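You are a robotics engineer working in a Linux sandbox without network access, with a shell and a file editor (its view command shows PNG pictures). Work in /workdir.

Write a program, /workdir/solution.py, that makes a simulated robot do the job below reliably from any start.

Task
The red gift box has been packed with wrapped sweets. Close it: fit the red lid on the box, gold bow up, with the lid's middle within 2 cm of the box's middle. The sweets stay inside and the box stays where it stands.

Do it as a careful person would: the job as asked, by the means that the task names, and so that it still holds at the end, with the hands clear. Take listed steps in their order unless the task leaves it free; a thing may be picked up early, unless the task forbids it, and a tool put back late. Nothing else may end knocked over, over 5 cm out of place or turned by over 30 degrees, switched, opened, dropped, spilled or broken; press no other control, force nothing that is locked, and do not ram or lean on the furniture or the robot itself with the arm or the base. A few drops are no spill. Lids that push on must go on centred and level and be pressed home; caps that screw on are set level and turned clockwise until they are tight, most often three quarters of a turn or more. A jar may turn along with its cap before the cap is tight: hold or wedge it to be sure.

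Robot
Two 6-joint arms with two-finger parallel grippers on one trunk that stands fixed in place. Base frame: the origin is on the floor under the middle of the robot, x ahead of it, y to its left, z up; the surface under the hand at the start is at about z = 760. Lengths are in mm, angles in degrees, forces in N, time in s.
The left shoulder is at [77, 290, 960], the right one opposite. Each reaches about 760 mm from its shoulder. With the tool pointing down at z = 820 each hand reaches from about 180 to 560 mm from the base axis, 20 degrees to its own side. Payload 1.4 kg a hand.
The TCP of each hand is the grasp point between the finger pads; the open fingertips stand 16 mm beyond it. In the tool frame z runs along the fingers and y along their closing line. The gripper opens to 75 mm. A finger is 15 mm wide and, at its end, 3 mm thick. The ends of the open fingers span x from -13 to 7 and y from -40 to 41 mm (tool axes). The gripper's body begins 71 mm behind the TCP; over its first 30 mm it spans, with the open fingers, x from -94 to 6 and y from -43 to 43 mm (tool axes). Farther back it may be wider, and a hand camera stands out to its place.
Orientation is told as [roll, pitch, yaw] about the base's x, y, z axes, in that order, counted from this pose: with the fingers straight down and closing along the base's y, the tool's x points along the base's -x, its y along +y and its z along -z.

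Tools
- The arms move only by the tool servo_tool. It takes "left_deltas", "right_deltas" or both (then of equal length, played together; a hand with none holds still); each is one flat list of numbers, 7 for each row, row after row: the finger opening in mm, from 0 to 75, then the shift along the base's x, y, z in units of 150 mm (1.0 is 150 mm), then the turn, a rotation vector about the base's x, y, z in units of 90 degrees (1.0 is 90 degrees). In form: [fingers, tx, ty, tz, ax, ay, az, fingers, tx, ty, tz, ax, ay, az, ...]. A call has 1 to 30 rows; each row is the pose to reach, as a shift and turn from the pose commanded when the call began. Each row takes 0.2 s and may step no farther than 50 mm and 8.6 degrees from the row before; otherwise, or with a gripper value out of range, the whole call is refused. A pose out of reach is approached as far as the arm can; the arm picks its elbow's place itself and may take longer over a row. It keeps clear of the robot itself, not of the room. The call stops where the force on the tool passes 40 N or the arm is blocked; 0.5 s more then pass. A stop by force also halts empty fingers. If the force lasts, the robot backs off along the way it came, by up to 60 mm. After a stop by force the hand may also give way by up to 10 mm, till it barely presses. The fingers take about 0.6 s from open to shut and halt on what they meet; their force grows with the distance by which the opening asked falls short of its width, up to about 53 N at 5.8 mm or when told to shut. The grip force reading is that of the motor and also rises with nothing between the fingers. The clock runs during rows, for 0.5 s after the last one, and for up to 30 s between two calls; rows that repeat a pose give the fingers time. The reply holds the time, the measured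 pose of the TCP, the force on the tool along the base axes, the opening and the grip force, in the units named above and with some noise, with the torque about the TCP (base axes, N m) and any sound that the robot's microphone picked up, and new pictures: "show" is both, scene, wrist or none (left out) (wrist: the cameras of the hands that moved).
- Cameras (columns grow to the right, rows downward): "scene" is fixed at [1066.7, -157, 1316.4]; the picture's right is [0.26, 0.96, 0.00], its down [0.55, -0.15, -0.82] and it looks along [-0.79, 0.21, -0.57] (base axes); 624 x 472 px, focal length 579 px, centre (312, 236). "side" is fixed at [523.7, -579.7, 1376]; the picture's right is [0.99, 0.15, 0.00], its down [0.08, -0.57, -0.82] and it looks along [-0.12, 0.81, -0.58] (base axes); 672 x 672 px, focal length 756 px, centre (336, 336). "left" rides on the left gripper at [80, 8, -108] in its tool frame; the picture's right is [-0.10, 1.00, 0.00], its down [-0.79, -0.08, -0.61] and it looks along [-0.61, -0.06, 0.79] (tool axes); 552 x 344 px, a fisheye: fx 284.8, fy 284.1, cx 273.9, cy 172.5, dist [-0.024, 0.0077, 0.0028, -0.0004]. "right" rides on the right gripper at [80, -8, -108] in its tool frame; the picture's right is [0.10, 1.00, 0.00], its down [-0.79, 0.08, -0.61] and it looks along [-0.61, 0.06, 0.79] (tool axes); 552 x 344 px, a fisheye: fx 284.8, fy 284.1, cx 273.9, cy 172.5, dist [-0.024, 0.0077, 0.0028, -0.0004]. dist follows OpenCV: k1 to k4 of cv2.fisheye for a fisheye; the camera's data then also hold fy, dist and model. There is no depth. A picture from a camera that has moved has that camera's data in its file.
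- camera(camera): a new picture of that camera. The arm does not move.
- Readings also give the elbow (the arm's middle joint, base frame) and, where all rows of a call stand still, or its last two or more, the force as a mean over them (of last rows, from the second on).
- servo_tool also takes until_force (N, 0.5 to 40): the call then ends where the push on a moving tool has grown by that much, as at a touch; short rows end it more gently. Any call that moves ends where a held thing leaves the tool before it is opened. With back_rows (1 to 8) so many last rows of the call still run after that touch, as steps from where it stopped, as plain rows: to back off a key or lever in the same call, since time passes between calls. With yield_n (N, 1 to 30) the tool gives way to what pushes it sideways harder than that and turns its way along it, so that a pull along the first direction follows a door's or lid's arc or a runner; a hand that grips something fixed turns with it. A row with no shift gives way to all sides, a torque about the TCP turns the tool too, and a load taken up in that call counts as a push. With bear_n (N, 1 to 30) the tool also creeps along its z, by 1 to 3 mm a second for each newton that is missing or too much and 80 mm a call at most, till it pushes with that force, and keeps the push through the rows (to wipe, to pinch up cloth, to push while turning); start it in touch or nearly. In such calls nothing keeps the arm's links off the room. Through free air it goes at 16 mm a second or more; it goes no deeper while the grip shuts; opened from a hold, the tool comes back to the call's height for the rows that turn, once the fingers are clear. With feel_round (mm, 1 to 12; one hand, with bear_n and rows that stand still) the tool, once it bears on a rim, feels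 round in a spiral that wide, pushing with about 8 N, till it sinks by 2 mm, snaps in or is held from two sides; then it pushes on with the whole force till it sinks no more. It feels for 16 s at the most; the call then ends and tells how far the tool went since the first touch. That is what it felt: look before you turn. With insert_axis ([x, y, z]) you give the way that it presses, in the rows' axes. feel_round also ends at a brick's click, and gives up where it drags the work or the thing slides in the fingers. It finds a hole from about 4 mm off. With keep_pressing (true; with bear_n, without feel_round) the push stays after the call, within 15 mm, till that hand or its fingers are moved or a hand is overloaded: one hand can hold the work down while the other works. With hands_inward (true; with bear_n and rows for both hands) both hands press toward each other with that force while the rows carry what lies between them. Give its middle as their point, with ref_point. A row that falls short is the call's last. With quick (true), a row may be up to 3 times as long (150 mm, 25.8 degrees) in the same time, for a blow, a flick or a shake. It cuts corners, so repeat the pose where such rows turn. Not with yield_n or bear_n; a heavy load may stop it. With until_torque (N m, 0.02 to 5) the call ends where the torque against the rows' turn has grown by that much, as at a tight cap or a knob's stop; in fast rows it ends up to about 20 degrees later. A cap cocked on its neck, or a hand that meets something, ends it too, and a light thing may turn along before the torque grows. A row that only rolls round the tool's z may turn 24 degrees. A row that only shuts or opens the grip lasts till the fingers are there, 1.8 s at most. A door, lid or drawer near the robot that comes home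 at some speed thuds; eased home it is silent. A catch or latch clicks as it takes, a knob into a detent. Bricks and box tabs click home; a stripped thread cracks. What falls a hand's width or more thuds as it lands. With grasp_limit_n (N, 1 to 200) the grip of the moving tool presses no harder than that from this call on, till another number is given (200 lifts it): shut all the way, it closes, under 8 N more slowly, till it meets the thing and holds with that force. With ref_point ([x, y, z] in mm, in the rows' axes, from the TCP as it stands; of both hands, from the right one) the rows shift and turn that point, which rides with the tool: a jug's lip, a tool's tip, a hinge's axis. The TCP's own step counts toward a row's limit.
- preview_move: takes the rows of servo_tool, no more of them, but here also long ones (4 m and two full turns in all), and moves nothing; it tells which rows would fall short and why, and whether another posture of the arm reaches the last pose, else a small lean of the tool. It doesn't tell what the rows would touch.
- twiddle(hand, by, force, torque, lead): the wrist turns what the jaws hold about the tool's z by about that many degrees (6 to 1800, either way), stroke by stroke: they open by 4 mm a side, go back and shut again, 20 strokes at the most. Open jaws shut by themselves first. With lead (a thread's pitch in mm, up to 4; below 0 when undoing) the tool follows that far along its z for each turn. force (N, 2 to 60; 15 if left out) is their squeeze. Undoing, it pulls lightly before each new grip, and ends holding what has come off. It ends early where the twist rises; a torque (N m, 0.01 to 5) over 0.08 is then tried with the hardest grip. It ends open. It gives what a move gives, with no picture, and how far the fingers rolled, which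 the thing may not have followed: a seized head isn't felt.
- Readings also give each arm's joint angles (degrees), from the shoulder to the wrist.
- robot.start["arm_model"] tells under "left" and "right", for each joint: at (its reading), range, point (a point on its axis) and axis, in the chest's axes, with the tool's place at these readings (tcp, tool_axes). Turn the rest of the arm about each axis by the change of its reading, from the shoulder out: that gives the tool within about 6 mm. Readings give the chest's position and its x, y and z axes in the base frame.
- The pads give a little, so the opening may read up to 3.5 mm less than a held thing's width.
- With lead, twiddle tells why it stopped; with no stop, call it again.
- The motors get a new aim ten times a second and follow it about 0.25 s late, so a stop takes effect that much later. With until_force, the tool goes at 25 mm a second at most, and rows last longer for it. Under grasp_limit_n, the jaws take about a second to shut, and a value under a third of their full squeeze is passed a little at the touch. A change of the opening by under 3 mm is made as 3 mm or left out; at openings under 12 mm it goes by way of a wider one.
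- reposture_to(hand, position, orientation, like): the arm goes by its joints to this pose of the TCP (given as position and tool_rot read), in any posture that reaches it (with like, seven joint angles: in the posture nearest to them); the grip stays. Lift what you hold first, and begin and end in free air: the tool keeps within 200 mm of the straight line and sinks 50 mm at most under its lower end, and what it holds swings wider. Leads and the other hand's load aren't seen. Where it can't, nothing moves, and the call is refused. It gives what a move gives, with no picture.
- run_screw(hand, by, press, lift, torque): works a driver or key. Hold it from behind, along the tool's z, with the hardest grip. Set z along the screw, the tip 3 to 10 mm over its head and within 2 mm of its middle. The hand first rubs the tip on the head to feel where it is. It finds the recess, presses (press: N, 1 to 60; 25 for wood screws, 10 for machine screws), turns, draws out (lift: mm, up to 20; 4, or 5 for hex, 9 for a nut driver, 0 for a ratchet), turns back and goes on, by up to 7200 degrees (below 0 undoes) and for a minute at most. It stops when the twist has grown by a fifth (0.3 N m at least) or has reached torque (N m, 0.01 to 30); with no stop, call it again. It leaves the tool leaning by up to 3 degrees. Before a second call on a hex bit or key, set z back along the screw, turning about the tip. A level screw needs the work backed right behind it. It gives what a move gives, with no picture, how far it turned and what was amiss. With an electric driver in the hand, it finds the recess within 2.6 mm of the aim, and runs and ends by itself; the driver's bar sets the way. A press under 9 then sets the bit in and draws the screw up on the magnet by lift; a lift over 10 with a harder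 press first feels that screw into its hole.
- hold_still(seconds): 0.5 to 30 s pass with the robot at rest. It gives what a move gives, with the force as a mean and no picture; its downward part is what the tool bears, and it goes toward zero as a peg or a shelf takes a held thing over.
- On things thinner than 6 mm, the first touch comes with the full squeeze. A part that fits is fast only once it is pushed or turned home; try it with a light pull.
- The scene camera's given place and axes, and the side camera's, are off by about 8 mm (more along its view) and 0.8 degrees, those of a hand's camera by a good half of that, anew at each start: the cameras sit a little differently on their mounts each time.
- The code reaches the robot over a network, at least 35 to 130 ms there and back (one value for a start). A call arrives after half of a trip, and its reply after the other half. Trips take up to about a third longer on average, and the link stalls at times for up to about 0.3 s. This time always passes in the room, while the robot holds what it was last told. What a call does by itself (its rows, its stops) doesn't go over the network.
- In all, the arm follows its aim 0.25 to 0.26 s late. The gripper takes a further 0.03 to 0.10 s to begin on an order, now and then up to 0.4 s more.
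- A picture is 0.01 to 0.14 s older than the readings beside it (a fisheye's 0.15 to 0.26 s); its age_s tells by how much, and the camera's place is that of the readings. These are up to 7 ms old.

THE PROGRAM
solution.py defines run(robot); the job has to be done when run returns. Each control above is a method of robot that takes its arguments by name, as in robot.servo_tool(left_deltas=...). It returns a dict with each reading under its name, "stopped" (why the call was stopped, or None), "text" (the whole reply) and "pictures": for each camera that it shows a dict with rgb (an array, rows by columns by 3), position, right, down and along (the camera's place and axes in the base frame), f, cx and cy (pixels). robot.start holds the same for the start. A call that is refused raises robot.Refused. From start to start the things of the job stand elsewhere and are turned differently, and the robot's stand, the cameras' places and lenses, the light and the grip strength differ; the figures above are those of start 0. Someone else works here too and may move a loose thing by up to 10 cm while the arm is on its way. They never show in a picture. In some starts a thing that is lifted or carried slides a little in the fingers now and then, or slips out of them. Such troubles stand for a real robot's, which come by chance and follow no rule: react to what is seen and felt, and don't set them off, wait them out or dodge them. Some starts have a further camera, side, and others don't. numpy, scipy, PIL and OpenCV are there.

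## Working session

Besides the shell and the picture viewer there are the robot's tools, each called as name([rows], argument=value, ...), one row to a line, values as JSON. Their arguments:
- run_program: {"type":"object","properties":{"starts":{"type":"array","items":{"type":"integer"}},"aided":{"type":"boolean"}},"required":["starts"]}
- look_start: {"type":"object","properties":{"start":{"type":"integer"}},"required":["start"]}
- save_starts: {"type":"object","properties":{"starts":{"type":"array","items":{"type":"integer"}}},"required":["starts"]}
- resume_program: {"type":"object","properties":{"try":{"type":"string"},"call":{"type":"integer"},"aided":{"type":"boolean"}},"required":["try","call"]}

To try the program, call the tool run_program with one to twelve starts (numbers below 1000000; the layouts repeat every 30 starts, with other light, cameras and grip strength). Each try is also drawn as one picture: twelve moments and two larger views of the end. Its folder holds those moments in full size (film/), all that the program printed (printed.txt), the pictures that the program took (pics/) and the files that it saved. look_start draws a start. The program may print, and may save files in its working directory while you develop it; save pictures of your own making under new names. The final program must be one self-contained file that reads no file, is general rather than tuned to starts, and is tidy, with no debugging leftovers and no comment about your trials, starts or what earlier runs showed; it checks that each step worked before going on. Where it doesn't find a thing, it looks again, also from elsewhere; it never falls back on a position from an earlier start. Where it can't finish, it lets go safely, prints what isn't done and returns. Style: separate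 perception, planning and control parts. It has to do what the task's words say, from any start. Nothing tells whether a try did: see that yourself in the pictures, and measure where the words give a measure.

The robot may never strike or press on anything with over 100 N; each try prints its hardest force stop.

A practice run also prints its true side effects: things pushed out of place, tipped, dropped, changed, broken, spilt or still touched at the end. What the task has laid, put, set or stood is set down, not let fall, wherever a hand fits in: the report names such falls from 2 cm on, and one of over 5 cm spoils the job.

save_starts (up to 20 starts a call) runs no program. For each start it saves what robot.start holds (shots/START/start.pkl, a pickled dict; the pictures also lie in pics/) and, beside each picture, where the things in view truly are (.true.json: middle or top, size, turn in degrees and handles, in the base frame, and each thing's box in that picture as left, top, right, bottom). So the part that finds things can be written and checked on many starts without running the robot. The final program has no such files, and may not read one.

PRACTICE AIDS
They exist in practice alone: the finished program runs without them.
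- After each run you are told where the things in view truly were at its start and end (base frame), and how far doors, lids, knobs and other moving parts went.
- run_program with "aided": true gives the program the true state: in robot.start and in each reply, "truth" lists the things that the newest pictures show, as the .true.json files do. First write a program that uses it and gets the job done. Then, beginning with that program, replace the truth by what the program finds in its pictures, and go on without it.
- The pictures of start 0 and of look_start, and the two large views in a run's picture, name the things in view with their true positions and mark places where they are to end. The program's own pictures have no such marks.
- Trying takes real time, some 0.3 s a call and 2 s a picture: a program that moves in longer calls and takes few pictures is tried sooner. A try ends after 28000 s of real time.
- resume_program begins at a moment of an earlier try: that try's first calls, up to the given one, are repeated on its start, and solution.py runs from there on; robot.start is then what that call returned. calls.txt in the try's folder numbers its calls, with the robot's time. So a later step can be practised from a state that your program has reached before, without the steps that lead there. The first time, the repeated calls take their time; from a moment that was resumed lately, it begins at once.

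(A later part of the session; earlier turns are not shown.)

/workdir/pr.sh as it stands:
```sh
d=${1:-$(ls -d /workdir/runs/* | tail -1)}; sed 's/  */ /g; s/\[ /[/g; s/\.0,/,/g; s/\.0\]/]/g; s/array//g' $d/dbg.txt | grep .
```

```bash
cd /workdir; sh pr.sh | cut -c1-150 | sed 's/ mv.*miss/ miss/'
```

```text
SEE 0 box 437 2 y89.9 lid-box 178.7 110.8 -0.1 y2.7 t0.0 TRUE 179 111 0 y3 t0 | sc 114/117 145/146 si 124/124 109/118
 miss [-0.8 0.7 -1.2 0. 0.3 0.2] F [-3.4, 1, -0.7] w 75.1
 miss [0.1 2.9 -0.2 0.2 0. -0.1] F [-7.2, 2, -1.2] w 45.1
SEE 1 box 437 1 y90.0 lid-box 179.0 110.9 0.0 y2.5 t0.0 TRUE 179 111 0 y3 t0 | sc 113/117 143/146 si 55/124 0/118
 miss [-4.7 1.6 -7.5 0.7 1.2 0.4] F [-8.4, 4.2, 0.1] w 45.1
SEE 2 box 437 1 y90.0 lid-box 179.0 110.9 0.0 y2.6 t0.0 TRUE 179 111 0 y3 t0 | sc 107/117 146/146 si 39/124 0/118 le 87/97 0/0
 miss [1.1 -2. 0.7 -0.4 -0.1 -0.1] F [-6.3, 2.3, -0.6] w 45.1
SEE 3 box 437 2 y90.0 lid-box 178.9 110.8 -0.0 y2.5 t0.0 TRUE 179 111 0 y3 t0 | sc 105/117 144/146 si 42/124 1/118 le 84/88 0/0
 miss [-2. 0.6 -1.5 0.1 0.5 -0.1] F [-0.2, -0.5, 1.7] w 45.1
 grip 0 17.4 26.0
SEE 4 box 436 2 y90.0 lid-box 179.0 112.7 0.2 y1.9 t0.2 TRUE 179 113 0 y2 t0 | sc 96/117 144/146 si 36/124 1/118 le 89/103 0/0
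 miss [0.8 -0.1 0.5 0. -0.2 -0. ] F [-3.5, 1, -0.3] w 17.0
 miss [-1.3 2.5 -11.6 1. 1.1 0.1] F [3.4, -3.1, -1.7] w 17.0
SEE 5 box 439 2 y89.5 lid-box 0.7 6.9 70.3 y-0.2 t1.8 TRUE 1 7 70 y0 t1 | sc 80/120 74/74 si 0/124 0/64 le 83/103 3/3 ri 64/97 56/66
 slid [0.1 -0.1 -0. 0.3 0.1 0.5]
TRY (0, 0, 0)
 miss [0.2 1.5 -3.2 0.2 0.4 -0.3] F [4.5, -3.1, 0.1] w 17.0
SEE 6 box 439 2 y89.8 lid-box -0.0 2.1 66.4 y-0.3 t0.8 TRUE 0 2 66 y0 t0 | sc 78/120 73/73 si 0/124 0/46 le 85/103 2/2 ri 52/97 49/58
 slid [-0. -0. 0. 0. 0. 0.]
 miss [-0.7 0.3 0.1 -0.2 -0. -0. ] F [3.5, -3.9, -0.3] w 17.0
SEE 7 box 439 2 y89.7 lid-box -0.7 0.0 66.9 y-0.0 t0.5 TRUE -1 0 66 y0 t1 | sc 82/120 74/74 si 0/124 0/45 le 84/103 2/2 ri 51/97 47/56
 slid [0. -0. -0. 0. -0. 0.]
 miss [0.8 -1.9 10.4 -0.3 -1. 0.1] F [-1.4, 1.4, 5.1] w 17.0
SEE 8 box 439 2 y89.6 lid-box 0.5 -1.9 61.8 y-0.5 t0.9 TRUE 1 -2 61 y-1 t0 | sc 84/120 66/66 si 0/124 0/41 le 84/102 1/1 ri 56/97 44/44
 slid [1.2 0.4 -0.4 -0.1 1.7 1. ]
 miss [-1.1 1.9 -2.7 0.2 0.2 0. ] F [1, 0.1, -1.9] w 17.0
SEE 9 box 438 2 y89.0 lid-box 0.1 -0.7 81.7 y-0.1 t1.1 TRUE 0 -1 82 y0 t1 | sc 94/120 94/94 si 0/124 1/65 le 85/102 0/0 ri 68/97 67/75
 slid [-0. -0. -0. 0.1 -0. 0. ]
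TRY (0, 2, 0)
 miss [-0.7 -0.8 -0.6 0. 0.1 -0.1] F [6, -4.9, -0.7] w 17.0
SEE 10 box 438 2 y89.3 lid-box -0.8 -1.8 69.0 y-0.3 t0.3 TRUE -1 -2 69 y0 t1 | sc 85/120 74/74 si 0/124 0/45 le 83/102 0/0 ri 54/97 47/64
 slid [0. -0.1 -0. 0.1 -0. 0. ]
 miss [-1.9 0.5 -5.5 0.3 0.6 -0.2] F [-3.7, 4.4, -0.6] w 17.0
SEE 11 box 438 2 y89.2 lid-box -2.1 -1.7 62.7 y0.0 t0.8 TRUE -2 -2 62 y0 t0 | sc 82/120 70/70 si 0/124 0/42 le 85/102 0/0 ri 53/97 45/45
 slid [-0. -0.1 0. 0. -0. 0. ]
 miss [0.1 0.1 10.3 0.9 -0.6 0.2] F [1.2, -3, 9.8] w 17.0
SEE 12 box 439 2 y89.1 lid-box -1.3 -2.5 61.3 y-0.3 t0.9 TRUE -2 -3 62 y0 t1 | sc 86/120 70/70 si 0/124 0/40 le 84/103 1/1 ri 53/97 44/44
 slid [0.4 0.1 -0.2 -0.1 0.5 0.2]
 miss [-0.1 -0.5 1.6 -0.4 0.4 -0.3] F [0.4, 0.1, -3.6] w 17.0
SEE 13 box 439 2 y88.6 lid-box -2.0 -3.2 85.4 y-0.1 t0.9 TRUE -3 -3 86 y0 t1 | sc 101/120 96/96 si 0/124 1/66 le 86/103 0/0 ri 69/97 71/77
 slid [-0. -0. 0. 0.1 0. 0. ]
TRY (3.5, 0, 0)
 miss [-0. 0.1 -4. -0.1 -0.6 0.2] F [2.7, -3.7, -0.9] w 17.0
SEE 14 box 439 2 y89.0 lid-box -3.4 -0.1 65.8 y-0.4 t0.9 TRUE -5 0 65 y0 t1 | sc 87/120 74/74 si 0/124 0/44 le 83/103 0/0 ri 51/97 46/46
 slid [0. -0. 0. 0. -0. -0.]
 miss [-0.7 -0.4 -4.2 0.2 0.7 0. ] F [-2.8, 2.3, 0.2] w 17.0
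SEE 15 box 439 2 y89.0 lid-box -4.4 -0.2 63.5 y-0.0 t0.6 TRUE -5 0 63 y0 t0 | sc 80/102 74/74 si 0/124 0/43 le 85/103 0/0 ri 52/97 46/46
 slid [0. -0.1 -0. 0. 0. 0. ]
 miss [1.4 -0.7 -1.7 0.1 -0.2 0.1] F [0.2, -0.9, 2.2] w 17.0
SEE 16 box 438 2 y89.0 lid-box -0.8 -0.1 48.4 y0.2 t0.6 TRUE -1 0 48 y0 t1 | sc 86/120 57/57 si 0/124 0/35 le 85/103 1/1 ri 53/97 38/38
 slid [-0.2 -0.1 0.1 0.1 -0.3 -0. ]
 miss [0. 0.6 -1.2 -0.2 0.5 -0. ] F [0.3, -0.8, -2.8] w 17.0
SEE 17 box 437 3 y88.8 lid-box -0.5 -0.8 71.1 y0.3 t0.1 TRUE -1 0 71 y0 t1 | sc 86/120 74/83 si 0/124 0/46 le 83/103 0/0 ri 60/97 54/66
 slid [-0. -0. -0. 0.1 -0. 0. ]
TRY (0, -5, 0)
 miss [0. 1. -1.3 0.1 -0.1 0.1] F [3.7, -3.8, -0.8] w 17.0
SEE 18 box 437 2 y88.9 lid-box -0.0 5.8 68.2 y-0.3 t0.1 TRUE -1 6 68 y0 t1 | sc 86/120 74/74 si 0/124 0/64 le 82/103 1/1 ri 57/97 54/66
 slid [0. -0. 0. 0. 0. 0.]
 miss [-1.1 -2. -0.9 -0.4 0.1 -0.3] F [-1.7, 0.4, 1] w 17.0
SEE 19 box 437 2 y89.0 lid-box 0.1 4.3 66.9 y-0.1 t0.7 TRUE 0 5 67 y0 t1 | sc 84/120 74/74 si 0/124 0/64 le 83/103 1/1 ri 53/97 49/64
 slid [-0. -0. 0. 0. -0. 0.]
 miss [0.3 -2.5 9.2 -1.1 -0.2 -0.1] F [-0.8, 2.4, 5.4] w 17.0
SEE 20 box 437 2 y89.1 lid-box 0.2 1.5 59.6 y-1.2 t2.5 TRUE 0 2 59 y-1 t2 | sc 91/120 66/66 si 0/122 0/43 le 85/103 1/1 ri 50/94 45/45
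 slid [0.8 -0.9 -0.4 1.3 1. 0.3]
 miss [0. 0.3 -0.7 -0.1 0.1 0. ] F [0.5, 0.7, -2.7] w 17.0
SEE 21 box 436 2 y88.4 lid-box 0.7 0.8 81.6 y-0.5 t2.0 TRUE 1 2 82 y-1 t2 | sc 103/120 94/95 si 0/122 0/67 le 84/103 1/1 ri 69/97 70/78
 slid [-0. -0. -0. 0.1 -0. 0. ]
TRY (0, 0, 4)
 miss [-2.1 -3. -7. -0.3 1.3 -0.6] F [-3.7, 4.6, -0.4] w 17.0
SEE 22 box 436 2 y88.4 lid-box -2.7 -2.7 64.4 y3.4 t2.0 TRUE -2 -2 64 y3 t1 | sc 84/111 72/72 si 0/124 0/42 le 89/103 0/0 ri 53/97 46/46
 slid [0. 0. 0. -0. 0. -0.]
 miss [-0.4 -0.5 -2.4 0.1 0.4 -0.1] F [3.7, -3.1, -0.2] w 17.0
SEE 23 box 436 2 y88.5 lid-box -1.2 -0.5 63.6 y3.8 t0.1 TRUE -1 0 63 y3 t1 | sc 83/114 71/71 si 0/124 0/43 le 87/103 0/0 ri 51/97 45/45
 slid [0. 0. -0. 0. -0. 0.]
 miss [1.9 0.7 10.8 -0.1 -0.9 0.4] F [-1, -0.5, 8] w 17.0
SEE 24 box 437 2 y88.4 lid-box 0.5 -1.3 62.1 y3.9 t0.8 TRUE 0 -1 62 y3 t0 | sc 84/117 67/67 si 0/120 0/42 le 86/98 0/0 ri 50/97 45/45
 slid [1.5 0.5 -0.7 -0.4 2.2 0.7]
 miss [-0.3 0.3 0.2 -0.5 -0.1 0.3] F [0.8, -0.6, -2.7] w 17.0
SEE 25 box 437 2 y88.3 lid-box -0.1 -1.8 84.9 y4.3 t0.7 TRUE -1 -2 85 y4 t0 | sc 96/120 96/96 si 0/124 0/66 le 83/100 0/0 ri 67/97 71/78
 slid [0.1 0. -0. -0. 0.1 0. ]
 miss [-1.4 2. -4.6 0.1 0.1 -0.2] F [3.1, -4.2, -0.4] w 17.0
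SEE 26 box 436 2 y88.5 lid-box -1.6 2.4 63.3 y-0.3 t0.4 TRUE -2 3 63 y-1 t1 | sc 82/120 72/72 si 0/124 0/45 le 82/100 1/1 ri 51/97 46/46
 slid [0. -0. -0. 0. 0. -0.]
 miss [-1. -0.8 2.7 0.1 -0. -0. ] F [-3.5, 3.2, 6.1] w 17.0
SEE 27 box 434 2 y88.5 lid-box 4.3 0.4 39.1 y-0.4 t1.0 TRUE 1 0 36 y0 t0 | sc 86/120 40/40 si 0/119 1/31 le 72/87 0/1 ri 42/92 0/33
 slid [0.6 -0.2 -0.3 0.1 1. 0.3]
 grip 45 44.8 0.0
 miss [-0.1 -0.6 2. -0.6 0.2 0.2] F [0.2, 1, -2] w 45.1
SEE 28 box 435 0 y88.6 lid-box 4.6 -0.2 40.3 y-0.3 t1.0 TRUE 1 0 36 y-1 t0 | sc 98/120 40/40 si 0/119 0/31 ri 43/92 0/33
```

```bash
cd /workdir; ls; ls dev runs; wc -l dev/*.py; cat mk.sh pr.sh
```

```text
dev
mk.sh
mont.py
pics
pr.sh
runs
shots
solution.py
start0
summ.py
viz
dev:
cal.py
cal2.py
calposes.pkl
dbg.py
e1.py
e2.py
e3.py
e4.py
e5.py
feas.py
fing.py
fing2.py
fing3.py
fing4.py
kin.py
mot.py
ov.py
p0_head.py
p1_see.py
p1b_mount.py
p1c_eyes.py
p2_kin.py
p4_arm.py
show.py
t1.py
util.py

runs:
003_start0
004_start0
005_start0
006_start0
007_start0
008_start13
009_start13
010_start25
   29 dev/cal.py
   59 dev/cal2.py
   28 dev/dbg.py
   16 dev/e1.py
   27 dev/e2.py
   18 dev/e3.py
   32 dev/e4.py
   40 dev/e5.py
   21 dev/feas.py
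    9 dev/fing.py
   34 dev/fing2.py
   19 dev/fing3.py
   35 dev/fing4.py
   39 dev/kin.py
   37 dev/mot.py
   12 dev/ov.py
   57 dev/p0_head.py
  248 dev/p1_see.py
   28 dev/p1b_mount.py
   91 dev/p1c_eyes.py
   50 dev/p2_kin.py
   82 dev/p4_arm.py
   19 dev/show.py
   14 dev/t1.py
   29 dev/util.py
 1073 total
cd /workdir/dev; cat p0_head.py p1_see.py p1b_mount.py p1c_eyes.py p2_kin.py p4_arm.py dbg.py $1 > ../solution.py
d=${1:-$(ls -d /workdir/runs/* | tail -1)}; sed 's/  */ /g; s/\[ /[/g; s/\.0,/,/g; s/\.0\]/]/g; s/array//g' $d/dbg.txt | grep .
```

```bash
cd /workdir; cat dev/p0_head.py dev/p1_see.py
```

```text
import cv2
import numpy as np
from scipy.spatial.transform import Rotation

TABLE_Z = 760.0
LID_HALF, LID_HEIGHT = 64.5, 30.0
BOX_HALF, BOX_HEIGHT, BOX_WALL = 60.3, 62.0, 1.5
RIBBON_HALF, RIBBON_THICKNESS = 9.0, 0.4
BOW_HALF_LENGTH, BOW_HALF_WIDTH, BOW_HEIGHT = 46.0, 8.0, 22.0

X, Y, Z = np.eye(3)
FINGERS_DOWN = np.diag([-1.0, 1.0, -1.0])


def unit(v):
    return v / np.maximum(np.linalg.norm(v, axis=-1, keepdims=True), 1e-9)


def dot(a, b):
    return np.sum(a * b, axis=-1)


def turn(degrees):
    """Rotation matrix (or matrices) of a rotation vector in degrees."""
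    return Rotation.from_rotvec(degrees, degrees=True).as_matrix()


def pose(position=(0, 0, 0), rotation=np.eye(3)):
    result = np.eye(4)
    result[:3, :3], result[:3, 3] = rotation, position
    return result


def place(frame, points):
    return points @ frame[:3, :3].T + frame[:3, 3]


def offset(goal, origin):
    """Shift (mm) and turn (degrees), in base axes, that take origin to goal."""
    spin = Rotation.from_matrix(goal[:3, :3] @ origin[:3, :3].T).as_rotvec(degrees=True)
    return np.r_[goal[:3, 3] - origin[:3, 3], spin]


def moved(frame, step):
    """The frame shifted by step[:3] and turned about its own origin by step[3:]."""
    step = np.r_[step, np.zeros(6 - len(step))]
    return pose(frame[:3, 3] + step[:3], turn(step[3:]) @ frame[:3, :3])


def heading(frame):
    return np.degrees(np.arctan2(frame[1, 0], frame[0, 0]))


def slope(frame):
    return np.degrees(np.arccos(np.clip(frame[2, 2], -1, 1)))


# ---------------------------------------------------------------- perception

RED, GOLD, PLAIN, AROUND = range(4)        # what a patch of a shape should look like
OUTLINE, PAINTED, RIM = range(3)           # kinds of edge
EDGE_BIAS = 0.35                           # pixels by which blur makes red areas look smaller
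SIDES = [(X, Y), (Y, -X), (-X, -Y), (-Y, X)]   # outward normal and direction of each wall


class Shape:
    """A square, ribboned thing as sample points. Its origin is the middle of its foot."""

    def __init__(self, half, height, top_radius, corner_radius, is_open):
        self.half, self.height = half, height
        self.blocks = [(np.array([-half, -half, 0]), np.array([half, half, height]))]
        edges, patches = [], []
        along = np.linspace(-half + 7, half - 7, 22)
        along = along[np.abs(along) > RIBBON_HALF + 2]
        up = np.arange(5, height - 4, 4.0)
        for out, run in SIDES:
            wall, ribboned = half * out, abs(out[1]) > 0
            edges += [(wall + s * run + is_open * Z, run, out, -Z, OUTLINE, 0.5) for s in along]
            edges += [(wall + s * run + height * Z, run, out, Z, RIM if is_open else OUTLINE, top_radius)
                      for s in along]
            edges += [(wall + half * run + z * Z, Z, out, run, OUTLINE, corner_radius) for z in up]
            for s in np.array([-0.85, -0.45, 0.45, 0.85]) * half:
                patches += [(wall + s * run + z * height * Z, out, out, RED) for z in (0.25, 0.75)]
                patches += [(wall + s * run + 5 * (out - Z), out, -Z, AROUND)]
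                if is_open:
                    patches += [(wall + s * run + z * height * Z, -out, -out, PLAIN) for z in (0.7, 0.9)]
                    patches += [(wall + s * run + height * Z + 5 * (Z - out), out, out, PLAIN)]
                else:
                    patches += [(wall + s * run + height * Z + 5 * (out + Z), out, Z, AROUND)]
                    patches += [(wall - 8 * out + s * run + height * Z, Z, Z, RED)]
            for z in (0.25, 0.75):
                patches += [(wall + half * run + z * height * Z + 5 * (out + run), out, run, AROUND)]
                patches += [(wall + z * height * Z, out, out, GOLD if ribboned else RED)]
            if ribboned:
                edges += [(wall + RIBBON_THICKNESS * out + k * RIBBON_HALF * run + z * Z, Z, out, -k * run, PAINTED, 0)
                          for z in up for k in (-1, 1)]
        if not is_open:
            top, bow = height * Z, np.array([BOW_HALF_LENGTH, BOW_HALF_WIDTH, 0])
            self.blocks.append((top - bow, top + bow + BOW_HEIGHT * Z))
            edges += [(top + RIBBON_THICKNESS * Z + k * RIBBON_HALF * X + s * Y, Y, Z, -k * X, PAINTED, 0)
                      for s in along for k in (-1, 1)]
            patches += [(top + s * Y, Z, Z, GOLD) for s in (-55, -40, -25, 25, 40, 55)]
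            patches += [(top + s * X + 0.75 * BOW_HEIGHT * Z, Z, Z, GOLD) for s in (-35, -22, 0, 22, 35)]
            patches += [(top + 30 * (out + run), Z, Z, RED) for out, run in SIDES]
        self.edges = [np.array(column) for column in zip(*edges)]
        self.patches = [np.array(column) for column in zip(*patches)]

    def hides(self, frame, points, eye, margin):
        """Which of the points the shape, grown by margin, hides from the eye."""
        local = np.linalg.inv(frame)
        start = place(local, points)
        ray = place(local, eye) - start
        ray = np.where(np.abs(ray) < 1e-6, 1e-6, ray)
        hidden = np.zeros(len(points), bool)
        for (low, high), grow in zip(self.blocks, (margin, 1.5)):
            a, b = (low - grow - start) / ray, (high + grow - start) / ray
            hidden |= np.maximum(np.minimum(a, b).max(1), 0) < np.minimum(np.maximum(a, b).min(1), 1)
        return hidden


LID = Shape(LID_HALF, LID_HEIGHT, 2.5, 6.0, is_open=False)
BOX = Shape(BOX_HALF, BOX_HEIGHT, 0.0, 1.2, is_open=True)


class Estimate:
    """A pose to be fitted, tied to its prior by sigma (mm and degrees, in base axes)."""

    def __init__(self, prior, sigma):
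        self.prior, self.pose, self.sigma = prior, prior, np.array(sigma, float)


class Thing(Estimate):
    def __init__(self, shape, prior, sigma):
        super().__init__(prior, sigma)
        self.shape = shape
        self.support = {}       # per camera: (edge points that fit, edge points in view)


class View(Estimate):
    """One picture, with the place of its camera as an estimate."""

    def __init__(self, name, picture, sigma):
        axes = np.column_stack([picture[key] for key in ("right", "down", "along")])
        self.told = pose(picture["position"], Rotation.from_matrix(axes).as_matrix())
        super().__init__(self.told, sigma)
        self.name, self.picture = name, picture
        rgb = cv2.GaussianBlur(picture["rgb"].astype(np.float32), (0, 0), 0.6)
        r, g, b = rgb.transpose(2, 0, 1)
        self.size = np.array(r.shape[::-1])
        self.contrast = r - g
        self.redness = (r - g) / (r + g + 10)
        red = np.clip((self.redness - 0.22) / 0.12, 0, 1)
        gold = np.clip(((g - b) / (g + b + 10) - 0.17) / 0.1, 0, 1) * (1 - red)
        self.looks = np.stack([red, gold, 1 - red - gold, 1 - red])

    def project(self, points):
        """Pixels of points in the base frame; those behind the camera fall outside the picture."""
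        p = self.picture
        local = (points - self.pose[:3, 3]) @ self.pose[:3, :3]
        flat = local[..., :2] / np.maximum(local[..., 2:], 1e-3)
        if p.get("model") == "fisheye":
            radius = np.maximum(np.linalg.norm(flat, axis=-1, keepdims=True), 1e-9)
            angle = np.arctan(radius)
            flat = flat / radius * angle * np.polyval(np.r_[p["dist"][::-1], 1], angle ** 2)
        return flat * [p["f"], p.get("fy", p["f"])] + [p["cx"] - 0.5, p["cy"] - 0.5]

    def contains(self, pixels, border=0):
        return np.all((pixels >= border) & (pixels <= self.size - 1 - border), axis=-1)

    def likeness(self, shape, positions, rotations, front=None):
        """For many poses at once, from 0 to 1: how well the colours match the shape there."""
        points, first, second, kinds = shape.patches
        eyes = np.einsum("hi,hij->hj", self.pose[:3, 3] - positions, rotations)
        faces = [eyes @ normals.T > dot(points, normals) for normals in (first, second)]
        seen = np.where(kinds == AROUND, faces[0] != faces[1], faces[0])
        world = points @ rotations.transpose(0, 2, 1) + positions[:, None]
        pixels = self.project(world)
        inside = self.contains(pixels)
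        if front is not None:
            hidden = front.shape.hides(front.pose, world.reshape(-1, 3), self.pose[:3, 3], 1.0)
            inside &= ~hidden.reshape(inside.shape)
        u, v = np.clip(np.rint(pixels), 0, self.size - 1).astype(int).transpose(2, 0, 1)
        match = np.where(inside, self.looks[kinds, v, u], 0.6) * seen
        weights = np.where(kinds == GOLD, 1.5, 1.0)
        return match @ weights / np.maximum(seen @ weights, 1)

    def edge_points(self, thing, others):
        """Visible edge points of a thing: places, tangents, ways out of the red, and which are thin lines."""
        shape, eye = thing.shape, self.pose[:3, 3]
        points, tangents, first, second, kinds, radii = shape.edges
        sight = unit(place(np.linalg.inv(thing.pose), eye) - points)
        facing, facing_too = dot(first, sight), dot(second, sight)
        across = unit(np.cross(tangents, sight))
        across *= np.sign(dot(across, np.where((kinds == OUTLINE)[:, None], first + second, second)))[:, None]
        outline = (kinds == OUTLINE) & ((facing > 0) != (facing_too > 0))
        near_rim, far_rim = (kinds == RIM) & (facing > 0.12), (kinds == RIM) & (facing < 0)
        painted = (kinds == PAINTED) & (facing > 0.2)
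        points = (points + (outline * radii)[:, None] * (across - first - second)
                  - (near_rim + 0.5 * far_rim)[:, None] * BOX_WALL * first)
        world = place(thing.pose, points)
        keep = (outline | painted | near_rim | far_rim) & self.contains(self.project(world), 4)
        keep &= ~shape.hides(thing.pose, world, eye, -5.0)
        for other in others:
            keep &= ~other.shape.hides(other.pose, world, eye, 1.5)
        axes = thing.pose[:3, :3].T
        self.dbg_idx = np.nonzero(keep)[0]
        return world[keep], tangents[keep] @ axes, across[keep] @ axes, far_rim[keep]

    def find_edges(self, thing, others, reach):
        """Looks across each edge point for the true edge, up to reach pixels away.

        Gives the points, the gradient of their pixel across the edge, how far off the edge is,
        and whether one was found."""
        points, tangents, outward, thin = self.edge_points(thing, others)
        if not len(points):
            return points, points, np.zeros(0), np.zeros(0, bool)
        pixels = self.project(points)
        slopes = np.stack([self.project(points + 0.1 * axis) - pixels for axis in (X, Y, Z)], -1) / 0.1
        run = unit(np.einsum("nij,nj->ni", slopes, tangents))
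        normal = run[:, ::-1] * [1, -1]
        gradient = np.einsum("ni,nij->nj", normal, slopes)
        sign = np.sign(dot(gradient, outward))[:, None]
        normal, gradient = normal * sign, gradient * sign

        steps = np.arange(-reach - 2, reach + 2.1, 0.5)
        grid = (pixels[:, None, None] + steps[:, None] * normal[:, None, None]
                + np.array([-1, 0, 1])[:, None, None] * run[:, None, None]).astype(np.float32)
        contrast, redness = (cv2.remap(image, grid.reshape(len(points), -1, 2), None, cv2.INTER_CUBIC,
                                       borderMode=cv2.BORDER_REPLICATE).reshape(grid.shape[:3]).mean(1)
                             for image in (self.contrast, self.redness))
        step = contrast[:, 2:-6] - contrast[:, 6:-2]
        step *= (redness[:, :-8] > 0.22) & (redness[:, 8:] < 0.7 * redness[:, :-8])
        line = contrast[:, 4:-4] - 0.5 * (contrast[:, :-8] + contrast[:, 8:])
        line *= np.abs(contrast[:, :-8] - contrast[:, 8:]) < line
        strength = np.where(thin[:, None], 2 * line, step)
        steps = steps[4:-4]
        best = np.argmax(strength * (1 - 0.4 * (steps / reach) ** 2), axis=1)
        rows = np.arange(len(points))
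        window = np.abs(steps - steps[best, None]) <= 1.5
        peak = np.where(window, strength, 0).max(1)
        mass = np.maximum(strength - 0.5 * peak[:, None], 0) * window
        distance = mass @ steps / np.maximum(mass.sum(1), 1e-6) + np.where(thin, 0, EDGE_BIAS)
        self.dbg = (pixels, normal)
        return points, gradient, distance, (peak > 12) & (np.abs(steps[best]) < reach)


def fit(things, views, reaches=(8, 6, 4, 4, 3, 3, 3)):
    """Adjusts the poses of things and cameras together until the shapes' edges lie on the pictures' edges."""
    unknowns = things + views
    for reach in reaches:
        rows, misses = [], []
        for i, thing in enumerate(things):
            for j, view in enumerate(views, len(things)):
                others = [other for other in things if other is not thing]
                points, gradient, distance, found = view.find_edges(thing, others, reach)
                thing.support[view.name] = (int(np.sum(found & (np.abs(distance) < 1))), len(points))
                row = np.zeros((len(points), len(unknowns), 6))
                for k, sign in ((i, 1), (j, -1)):
                    arm = np.radians(points - unknowns[k].pose[:3, 3])
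                    row[:, k] = sign * np.c_[gradient, np.cross(arm, gradient)]
                rows.append(row[found].reshape(-1, 6 * len(unknowns)))
                misses.append(distance[found])
        rows, misses = np.vstack(rows), np.concatenate(misses)
        stiffness = np.concatenate([u.sigma for u in unknowns]) ** -2
        pull = np.concatenate([offset(u.prior, u.pose) for u in unknowns])
        change = np.zeros(len(pull))
        for scale in np.geomspace(reach / 2, max(0.5, reach / 6), 4):
            weighted = rows.T / (1 + ((misses - rows @ change) / scale) ** 2)
            change = np.linalg.solve(weighted @ rows + np.diag(stiffness), weighted @ misses + stiffness * pull)
        for unknown, step in zip(unknowns, change.reshape(-1, 6)):
            unknown.pose = moved(unknown.pose, step)


def search(shape, views, positions, rotations, spread, front=None):
    """The likeliest few poses of a shape, refined from the given guesses by random steps of this spread."""
    random = np.random.default_rng(0)

    def rate(positions, rotations):
        parts = np.array_split(np.arange(len(positions)), len(positions) // 2000 + 1)
        return np.concatenate([np.mean([view.likeness(shape, positions[k], rotations[k], front)
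                                        for view in views], axis=0) for k in parts])

    scores = rate(positions, rotations)
    for count, shrink in ((60, 1.0), (30, 0.7), (15, 0.5), (8, 0.35), (8, 0.2), (4, 0.1)):
        best = np.argsort(-scores)[:count]
        steps = random.normal(size=(len(best), 60, 6)) * np.multiply(spread, shrink)
        steps[:, 0] = 0
        positions = (positions[best, None] + steps[..., :3]).reshape(-1, 3)
        rotations = turn(steps.reshape(-1, 6)[:, 3:]) @ np.repeat(rotations[best], 60, axis=0)
        scores = rate(positions, rotations)
        best = scores.reshape(-1, 60).argmax(1) + 60 * np.arange(len(best))
        positions, rotations, scores = positions[best], rotations[best], scores[best]
    return [(scores[k], pose(positions[k], rotations[k])) for k in np.argsort(-scores)]


def search_table(shape, view, front=None):
    """The likeliest poses of a shape that stands flat anywhere on the table."""
    spots = np.mgrid[200:950:12, -500:500:12, TABLE_Z:TABLE_Z + 1].reshape(3, -1).T
    pixels = view.project(spots + 0.5 * shape.height * Z)
    spots, pixels = spots[view.contains(pixels)], pixels[view.contains(pixels)].astype(int)
    red_nearby = cv2.blur(view.looks[RED], (61, 61))[pixels[:, 1], pixels[:, 0]]
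    spots = spots[np.argsort(-red_nearby)[:900]]
    rotations = turn(np.arange(0, 180, 12)[:, None] * Z)
    return search(shape, [view], np.repeat(spots, len(rotations), axis=0), np.tile(rotations, (len(spots), 1, 1)),
                  (6, 6, 0, 0, 0, 6), front)
```

```bash
cd /workdir; cat dev/p1b_mount.py dev/p1c_eyes.py dev/p2_kin.py dev/p4_arm.py dev/dbg.py
```

```text
# Outline of a fingertip as its hand's camera sees it: tool x, y outward from the pad, tool z.
FINGER_OUTLINE = np.array([(-24.3, 0, -8), (-5.6, 0, 16), (6.1, 0, 16), (6.1, 2.8, 16), (7.1, 7, -12), (8.1, 13.4, -30)])


def locate_fingers(view, tool, opening):
    """Where the tool is in the axes of its own camera, from the dark fingers in the picture."""
    starts, spans = FINGER_OUTLINE[:-1], np.diff(FINGER_OUTLINE, axis=0)
    samples = [(start + span * k / count, span) for start, span in zip(starts, spans)
               for count in [int(np.ceil(np.linalg.norm(span) / 2))] for k in np.arange(count) + 0.5]
    points, tangents = np.array(samples).transpose(1, 0, 2)
    points = np.vstack([(points + opening / 2 * Y) * [1, side, 1] for side in (1, -1)])
    tangents = np.vstack([side * unit(tangents) * [1, side, 1] for side in (1, -1)])
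    points, tangents = place(tool, points), tangents @ tool[:3, :3].T
    outward = unit(view.project(points + tangents) - view.project(points))[:, ::-1] * [1, -1]
    light = np.log(cv2.GaussianBlur(view.picture["rgb"].max(axis=2).astype(np.float32), (0, 0), 0.8) + 20)

    shift = np.zeros(3)
    for step, gap in ((2.0, 3.0), (0.7, 1.5), (0.2, 1.0)):
        shifts = shift + step * np.mgrid[-7:8, -7:8, -7:8].reshape(3, -1).T
        pixels = view.project(points + shifts[:, None])
        outside, inside = (cv2.remap(light, (pixels + k * gap * outward).astype(np.float32), None, cv2.INTER_LINEAR)
                           for k in (1, -1))
        scores = np.tanh(3 * (outside - inside)).mean(axis=1) - 1e-4 * dot(shifts, shifts)
        shift = shifts[scores.argmax()]
    view.dbg = (points + shift, outward, scores.max(), shift, light)
    return np.linalg.inv(view.pose) @ moved(tool, shift)


def aim_camera(view, things):
    """Moves a camera's estimate, within its uncertainty, to where the colours match the things best."""
    random = np.random.default_rng(0)
    centre = np.mean([thing.pose[:3, 3] for thing in things], axis=0)
    start, best = view.pose, np.zeros((1, 6))
    for shrink in (1.0, 0.6, 0.4, 0.25, 0.15):
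        steps = np.vstack([best, (best[:, None] + random.normal(size=(len(best), 600 // len(best), 6))
                                  * view.sigma * shrink).reshape(-1, 6)])
        back = turn(-steps[:, 3:])
        scores = -0.004 * np.sum((steps / view.sigma) ** 2, axis=1)
        for thing in things:
            positions = np.einsum("hij,hj->hi", back, thing.pose[:3, 3] - start[:3, 3] - steps[:, :3]) + start[:3, 3]
            front = next((other for other in things if other.shape is LID and other is not thing), None)
            scores += view.likeness(thing.shape, positions, back @ thing.pose[:3, :3], front)
        best = steps[np.argsort(-scores)[:10]]
    view.pose = moved(start, best[0])


FIXED_CAMERA = (6, 6, 6, 0.6, 0.6, 0.6)
KNOWN_CAMERA = (1, 1, 1, 0.1, 0.1, 0.1)
HAND_CAMERA = (8, 8, 8, 2.5, 2.5, 2.5)
ON_TABLE = (50, 50, 0.3, 0.1, 0.1, 30)
IN_THE_AIR = (15, 15, 15, 8, 8, 8)


def level(frame):
    return pose([*frame[:2, 3], TABLE_Z], turn(heading(frame) * Z))


class Eyes:
    """Keeps the poses of the lid, the box and the hands, as the cameras show them."""

    def __init__(self, robot, arms):
        self.robot, self.arms = robot, arms
        self.fixed = [name for name in ("scene", "side") if name in robot.start["pictures"]]
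        self.errors = {name: np.zeros(6) for name in (*self.fixed, *arms)}
        self.mounts = {name: locate_fingers(View(name, robot.start["pictures"][name], HAND_CAMERA), arm.tool, arm.width)
                       for name, arm in arms.items()}
        self.lid = self.box = None

    def view(self, name):
        reply = self.robot.camera(camera=name)
        view = View(name, reply["pictures"][name], HAND_CAMERA if name in self.arms else KNOWN_CAMERA)
        view.prior = view.pose = moved(view.told, self.errors[name])
        self.truth = reply.get("truth") if name == "scene" else self.truth
        return view

    def pause(self):
        reply = self.robot.hold_still(seconds=0.5)
        for arm in self.arms.values():
            arm.note(reply)

    def keep(self, lid, box, views):
        self.lid, self.box = lid.pose, box.pose
        for view in views:
            if view.name in self.arms or view.sigma[0] > 2:
                self.errors[view.name] = offset(view.pose, view.told)
            if view.name in self.arms:
                arm = self.arms[view.name]
                arm.bias = offset(view.pose @ self.mounts[view.name], arm.tool)
        DBG(self, lid, box, views)

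    def survey(self):
        views = [self.view(name) for name in self.fixed]
        lid = Thing(LID, search_table(LID, views[0])[0][1], ON_TABLE)
        box = Thing(BOX, search_table(BOX, views[0], lid)[0][1], ON_TABLE)
        for view in views:
            view.sigma = np.array(FIXED_CAMERA)
        fit([lid, box], views[:1])
        for view in views[1:]:
            aim_camera(view, [lid, box])
        fit([lid, box], views)
        self.keep(lid, box, views)

    def track(self, hands, guess, sigma):
        self.pause()
        fixed, riding = [self.view(name) for name in self.fixed], [self.view(name) for name in hands]
        spread = np.minimum(sigma, (5, 5, 5, 3, 3, 3))
        score, found = search(LID, fixed, guess[None, :3, 3], guess[None, :3, :3], spread)[0]
        if sigma is ON_TABLE and score < 0.85:
            found = guess = search_table(LID, fixed[0])[0][1]
        lid = Thing(LID, level(found) if sigma is ON_TABLE else guess, sigma)
        lid.pose = found
        box = Thing(BOX, level(self.box), ON_TABLE)
        fit([lid, box], fixed)
        for view in riding:
            aim_camera(view, [lid, box])
        fit([lid, box], fixed + riding)
        self.keep(lid, box, fixed + riding)


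# ---------------------------------------------------------------- kinematics

class Chain:
    """An arm's six turning joints, from the robot's own model of them."""

    def __init__(self, start, hand):
        model = start["arm_model"][hand]
        chest = pose(start["chest position"], np.transpose(start["chest axes"]))
        self.turning = np.linalg.norm(model["axis"], axis=1) > 0.5
        self.rest = np.array(model["at"])[self.turning]
        self.low, self.high = np.array(model["range"])[self.turning].T
        self.points = place(chest, np.array(model["point"])[self.turning])
        self.axes = unit(np.array(model["axis"])[self.turning] @ chest[:3, :3].T)
        self.tool = chest @ pose(model["tcp"], Rotation.from_matrix(np.transpose(model["tool_axes"])).as_matrix())

    def links(self, joints):
        """The tool's pose, and each joint's point and axis."""
        frame, points, axes = np.eye(4), [], []
        for spin, point, axis in zip(turn(self.axes * (joints - self.rest)[:, None]), self.points, self.axes):
            points.append(place(frame, point))
            axes.append(frame[:3, :3] @ axis)
            frame = frame @ pose(point - spin @ point, spin)
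        return frame @ self.tool, np.array(points), np.array(axes)

    def forward(self, joints):
        return self.links(joints)[0]

    def inverse(self, goal, joints=None):
        """Joint angles that give the tool this pose, elbow up, or None if it is out of reach."""
        joints = self.rest if joints is None else joints
        low = np.where(np.arange(6) == 2, STRAIGHT_ELBOW, self.low)
        for _ in range(30):
            tool, points, axes = self.links(joints)
            miss = offset(goal, tool) * [1, 1, 1, 3, 3, 3]
            if np.linalg.norm(miss) < 0.03:
                return joints
            rates = np.vstack([np.radians(np.cross(axes, tool[:3, 3] - points)).T, 3 * axes.T])
            step = np.linalg.solve(rates.T @ rates + 0.002 * np.eye(6), rates.T @ miss)
            joints = np.clip(joints + step * min(1, 25 / np.abs(step).max()), low, self.high)
        return None


STRAIGHT_ELBOW = 17.0


def hand_rotation(direction, tilt):
    """Fingers closing level, leaning from straight down by tilt toward the compass direction."""
    return turn(direction * Z) @ turn(-tilt * Y) @ FINGERS_DOWN


# ---------------------------------------------------------------- control

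JOINT_SLACK = np.array([0.2, 0.8, 0.6, 0.45, 0.45, 0.4])   # degrees by which a moving joint trails its aim


class Arm:
    """Moves one hand, leading each joint by what friction holds it back."""

    def __init__(self, robot, name):
        self.robot, self.name = robot, name
        self.chain = Chain(robot.start, name)
        self.opening = 75.0
        self.bias = np.zeros(6)      # from the tool's pose as read to its pose as seen
        self.lead_up, self.lead_down = JOINT_SLACK.copy(), -JOINT_SLACK
        self.note(robot.start)
        self.aim = self.chain.tool

    def note(self, reply):
        reading = {key[len(self.name) + 1:]: value for key, value in reply.items() if key.startswith(self.name)}
        spin = Rotation.from_euler("xyz", reading["tool_rot"], degrees=True).as_matrix()
        self.tool = pose(reading["position"], spin @ FINGERS_DOWN)
        self.width = reading["grip_width"]
        self.joints = self.solve(self.tool, np.array(reading["joint angles"])[self.chain.turning])
        self.dbg = reading

    def solve(self, frame, near):
        joints = self.chain.inverse(frame, near)
        return near if joints is None else joints

    def play(self, aims, **options):
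        """Commands the poses one after another; False if the robot stopped on the way."""
        for first in range(0, len(aims), 30):
            part = aims[first:first + 30]
            rows = [np.r_[self.opening, offset(aim, self.aim) / np.repeat([150, 90], 3)] for aim in part]
            reply = self.robot.servo_tool(**{self.name + "_deltas": np.ravel(rows).tolist()}, **options)
            self.note(reply)
            if reply["stopped"] or "out of reach" in reply["text"]:
                print("STOP", reply["stopped"], [k for k in reply["text"].split("\n") if "reach" in k])
                self.aim = self.tool
                return False
            self.aim = part[-1]
        return True

    def move(self, goal, step=25.0, **options):
        """Goes straight to the goal, by at most step mm a row."""
        way = offset(goal, self.tool)
        count = int(np.ceil(max(np.linalg.norm(way[:3]) / step, np.linalg.norm(way[3:]) / min(5, step / 3), 1)))
        before = joints = self.joints
        lead = self.solve(self.aim, joints) - joints
        lead0 = lead
        aims, anchor = [], joints
        for k in range(1, count + 1):
            joints = self.solve(moved(self.tool, way * k / count), joints)
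            moving = np.abs(joints - anchor) > 0.08
            lead = np.where(moving, np.where(joints > anchor, self.lead_up, self.lead_down), lead)
            anchor = np.where(moving, joints, anchor)
            aims.append(self.chain.forward(joints + lead))
        done = self.play(aims + aims[-1:] * HOLD, **options)
        seen = joints + lead - self.joints
        if done:
            up, down = joints - before > 0.08, joints - before < -0.08
            self.lead_up = np.where(up & (self.joints - before > -0.1), self.lead_up + 0.7 * (seen - self.lead_up), self.lead_up)
            self.lead_down = np.where(down & (self.joints - before < 0.1), self.lead_down + 0.7 * (seen - self.lead_down), self.lead_down)
        print(' mv', np.round(way, 1), 'miss', np.round(offset(self.tool, goal), 1), 'F', self.dbg['wrist_force'], 'w', self.width)
        return done

    @property
    def seen(self):
        return moved(self.tool, self.bias)

    def go(self, goal, step=25.0, **options):
        return self.move(moved(goal, -self.bias), step, **options)

    def grip(self, opening, **options):
        self.opening = opening
        self.play([self.aim] * 2, **options)
        print(' grip', opening, self.width, self.dbg['grip_force'])


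HOLD = 1


import pickle as _pickle
np.set_printoptions(suppress=True, linewidth=250, precision=1)
_LOG = []
_print = print
_out = open("dbg.txt", "w")


def print(*a):
    _print(*a, file=_out, flush=True)


def DBG(eyes, lid, box, views):
    tr = {t["name"]: t for t in (eyes.truth or [])}
    rel = offset(np.linalg.inv(box.pose) @ lid.pose, np.eye(4))
    f = lambda T: "%.1f %.1f %.1f y%.1f t%.1f" % (*T[:3, 3], heading(T), slope(T))
    g = lambda n: (tr[n]["centre"], tr[n]["yaw"], tr[n]["tilt"]) if n in tr else None
    d = offset(lid.pose, box.pose)
    t = ""
    if "box lid" in tr and "gift box" in tr:
        l, b = tr["box lid"], tr["gift box"]
        t = "TRUE %d %d %d y%d t%d" % (*(np.array(l["centre"]) - b["centre"] + [0, 0, 5]), (l["yaw"] - b["yaw"] + 45) % 90 - 45, l["tilt"])
    print("SEE", len(_LOG), "box %.0f %.0f y%.1f" % (*box.pose[:2, 3], heading(box.pose)), "lid-box %.1f %.1f %.1f y%.1f t%.1f" % (*d[:3], (heading(lid.pose) - heading(box.pose) + 45) % 90 - 45, slope(lid.pose)), t,
          "|", " ".join("%s %d/%d %d/%d" % (v.name[:2], *lid.support.get(v.name, (0, 0)), *box.support.get(v.name, (0, 0))) for v in views))
    _LOG.append(dict(tag="", lid=lid.pose, box=box.pose, pictures={v.name: v.picture for v in views}, cams={v.name: v.pose for v in views},
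                     priors={v.name: v.prior for v in views}, lid_prior=lid.prior, tr=tr, tools={n: a.tool for n, a in eyes.arms.items()}, mounts=eyes.mounts))
    _pickle.dump(_LOG, open("log.pkl", "wb"))
```

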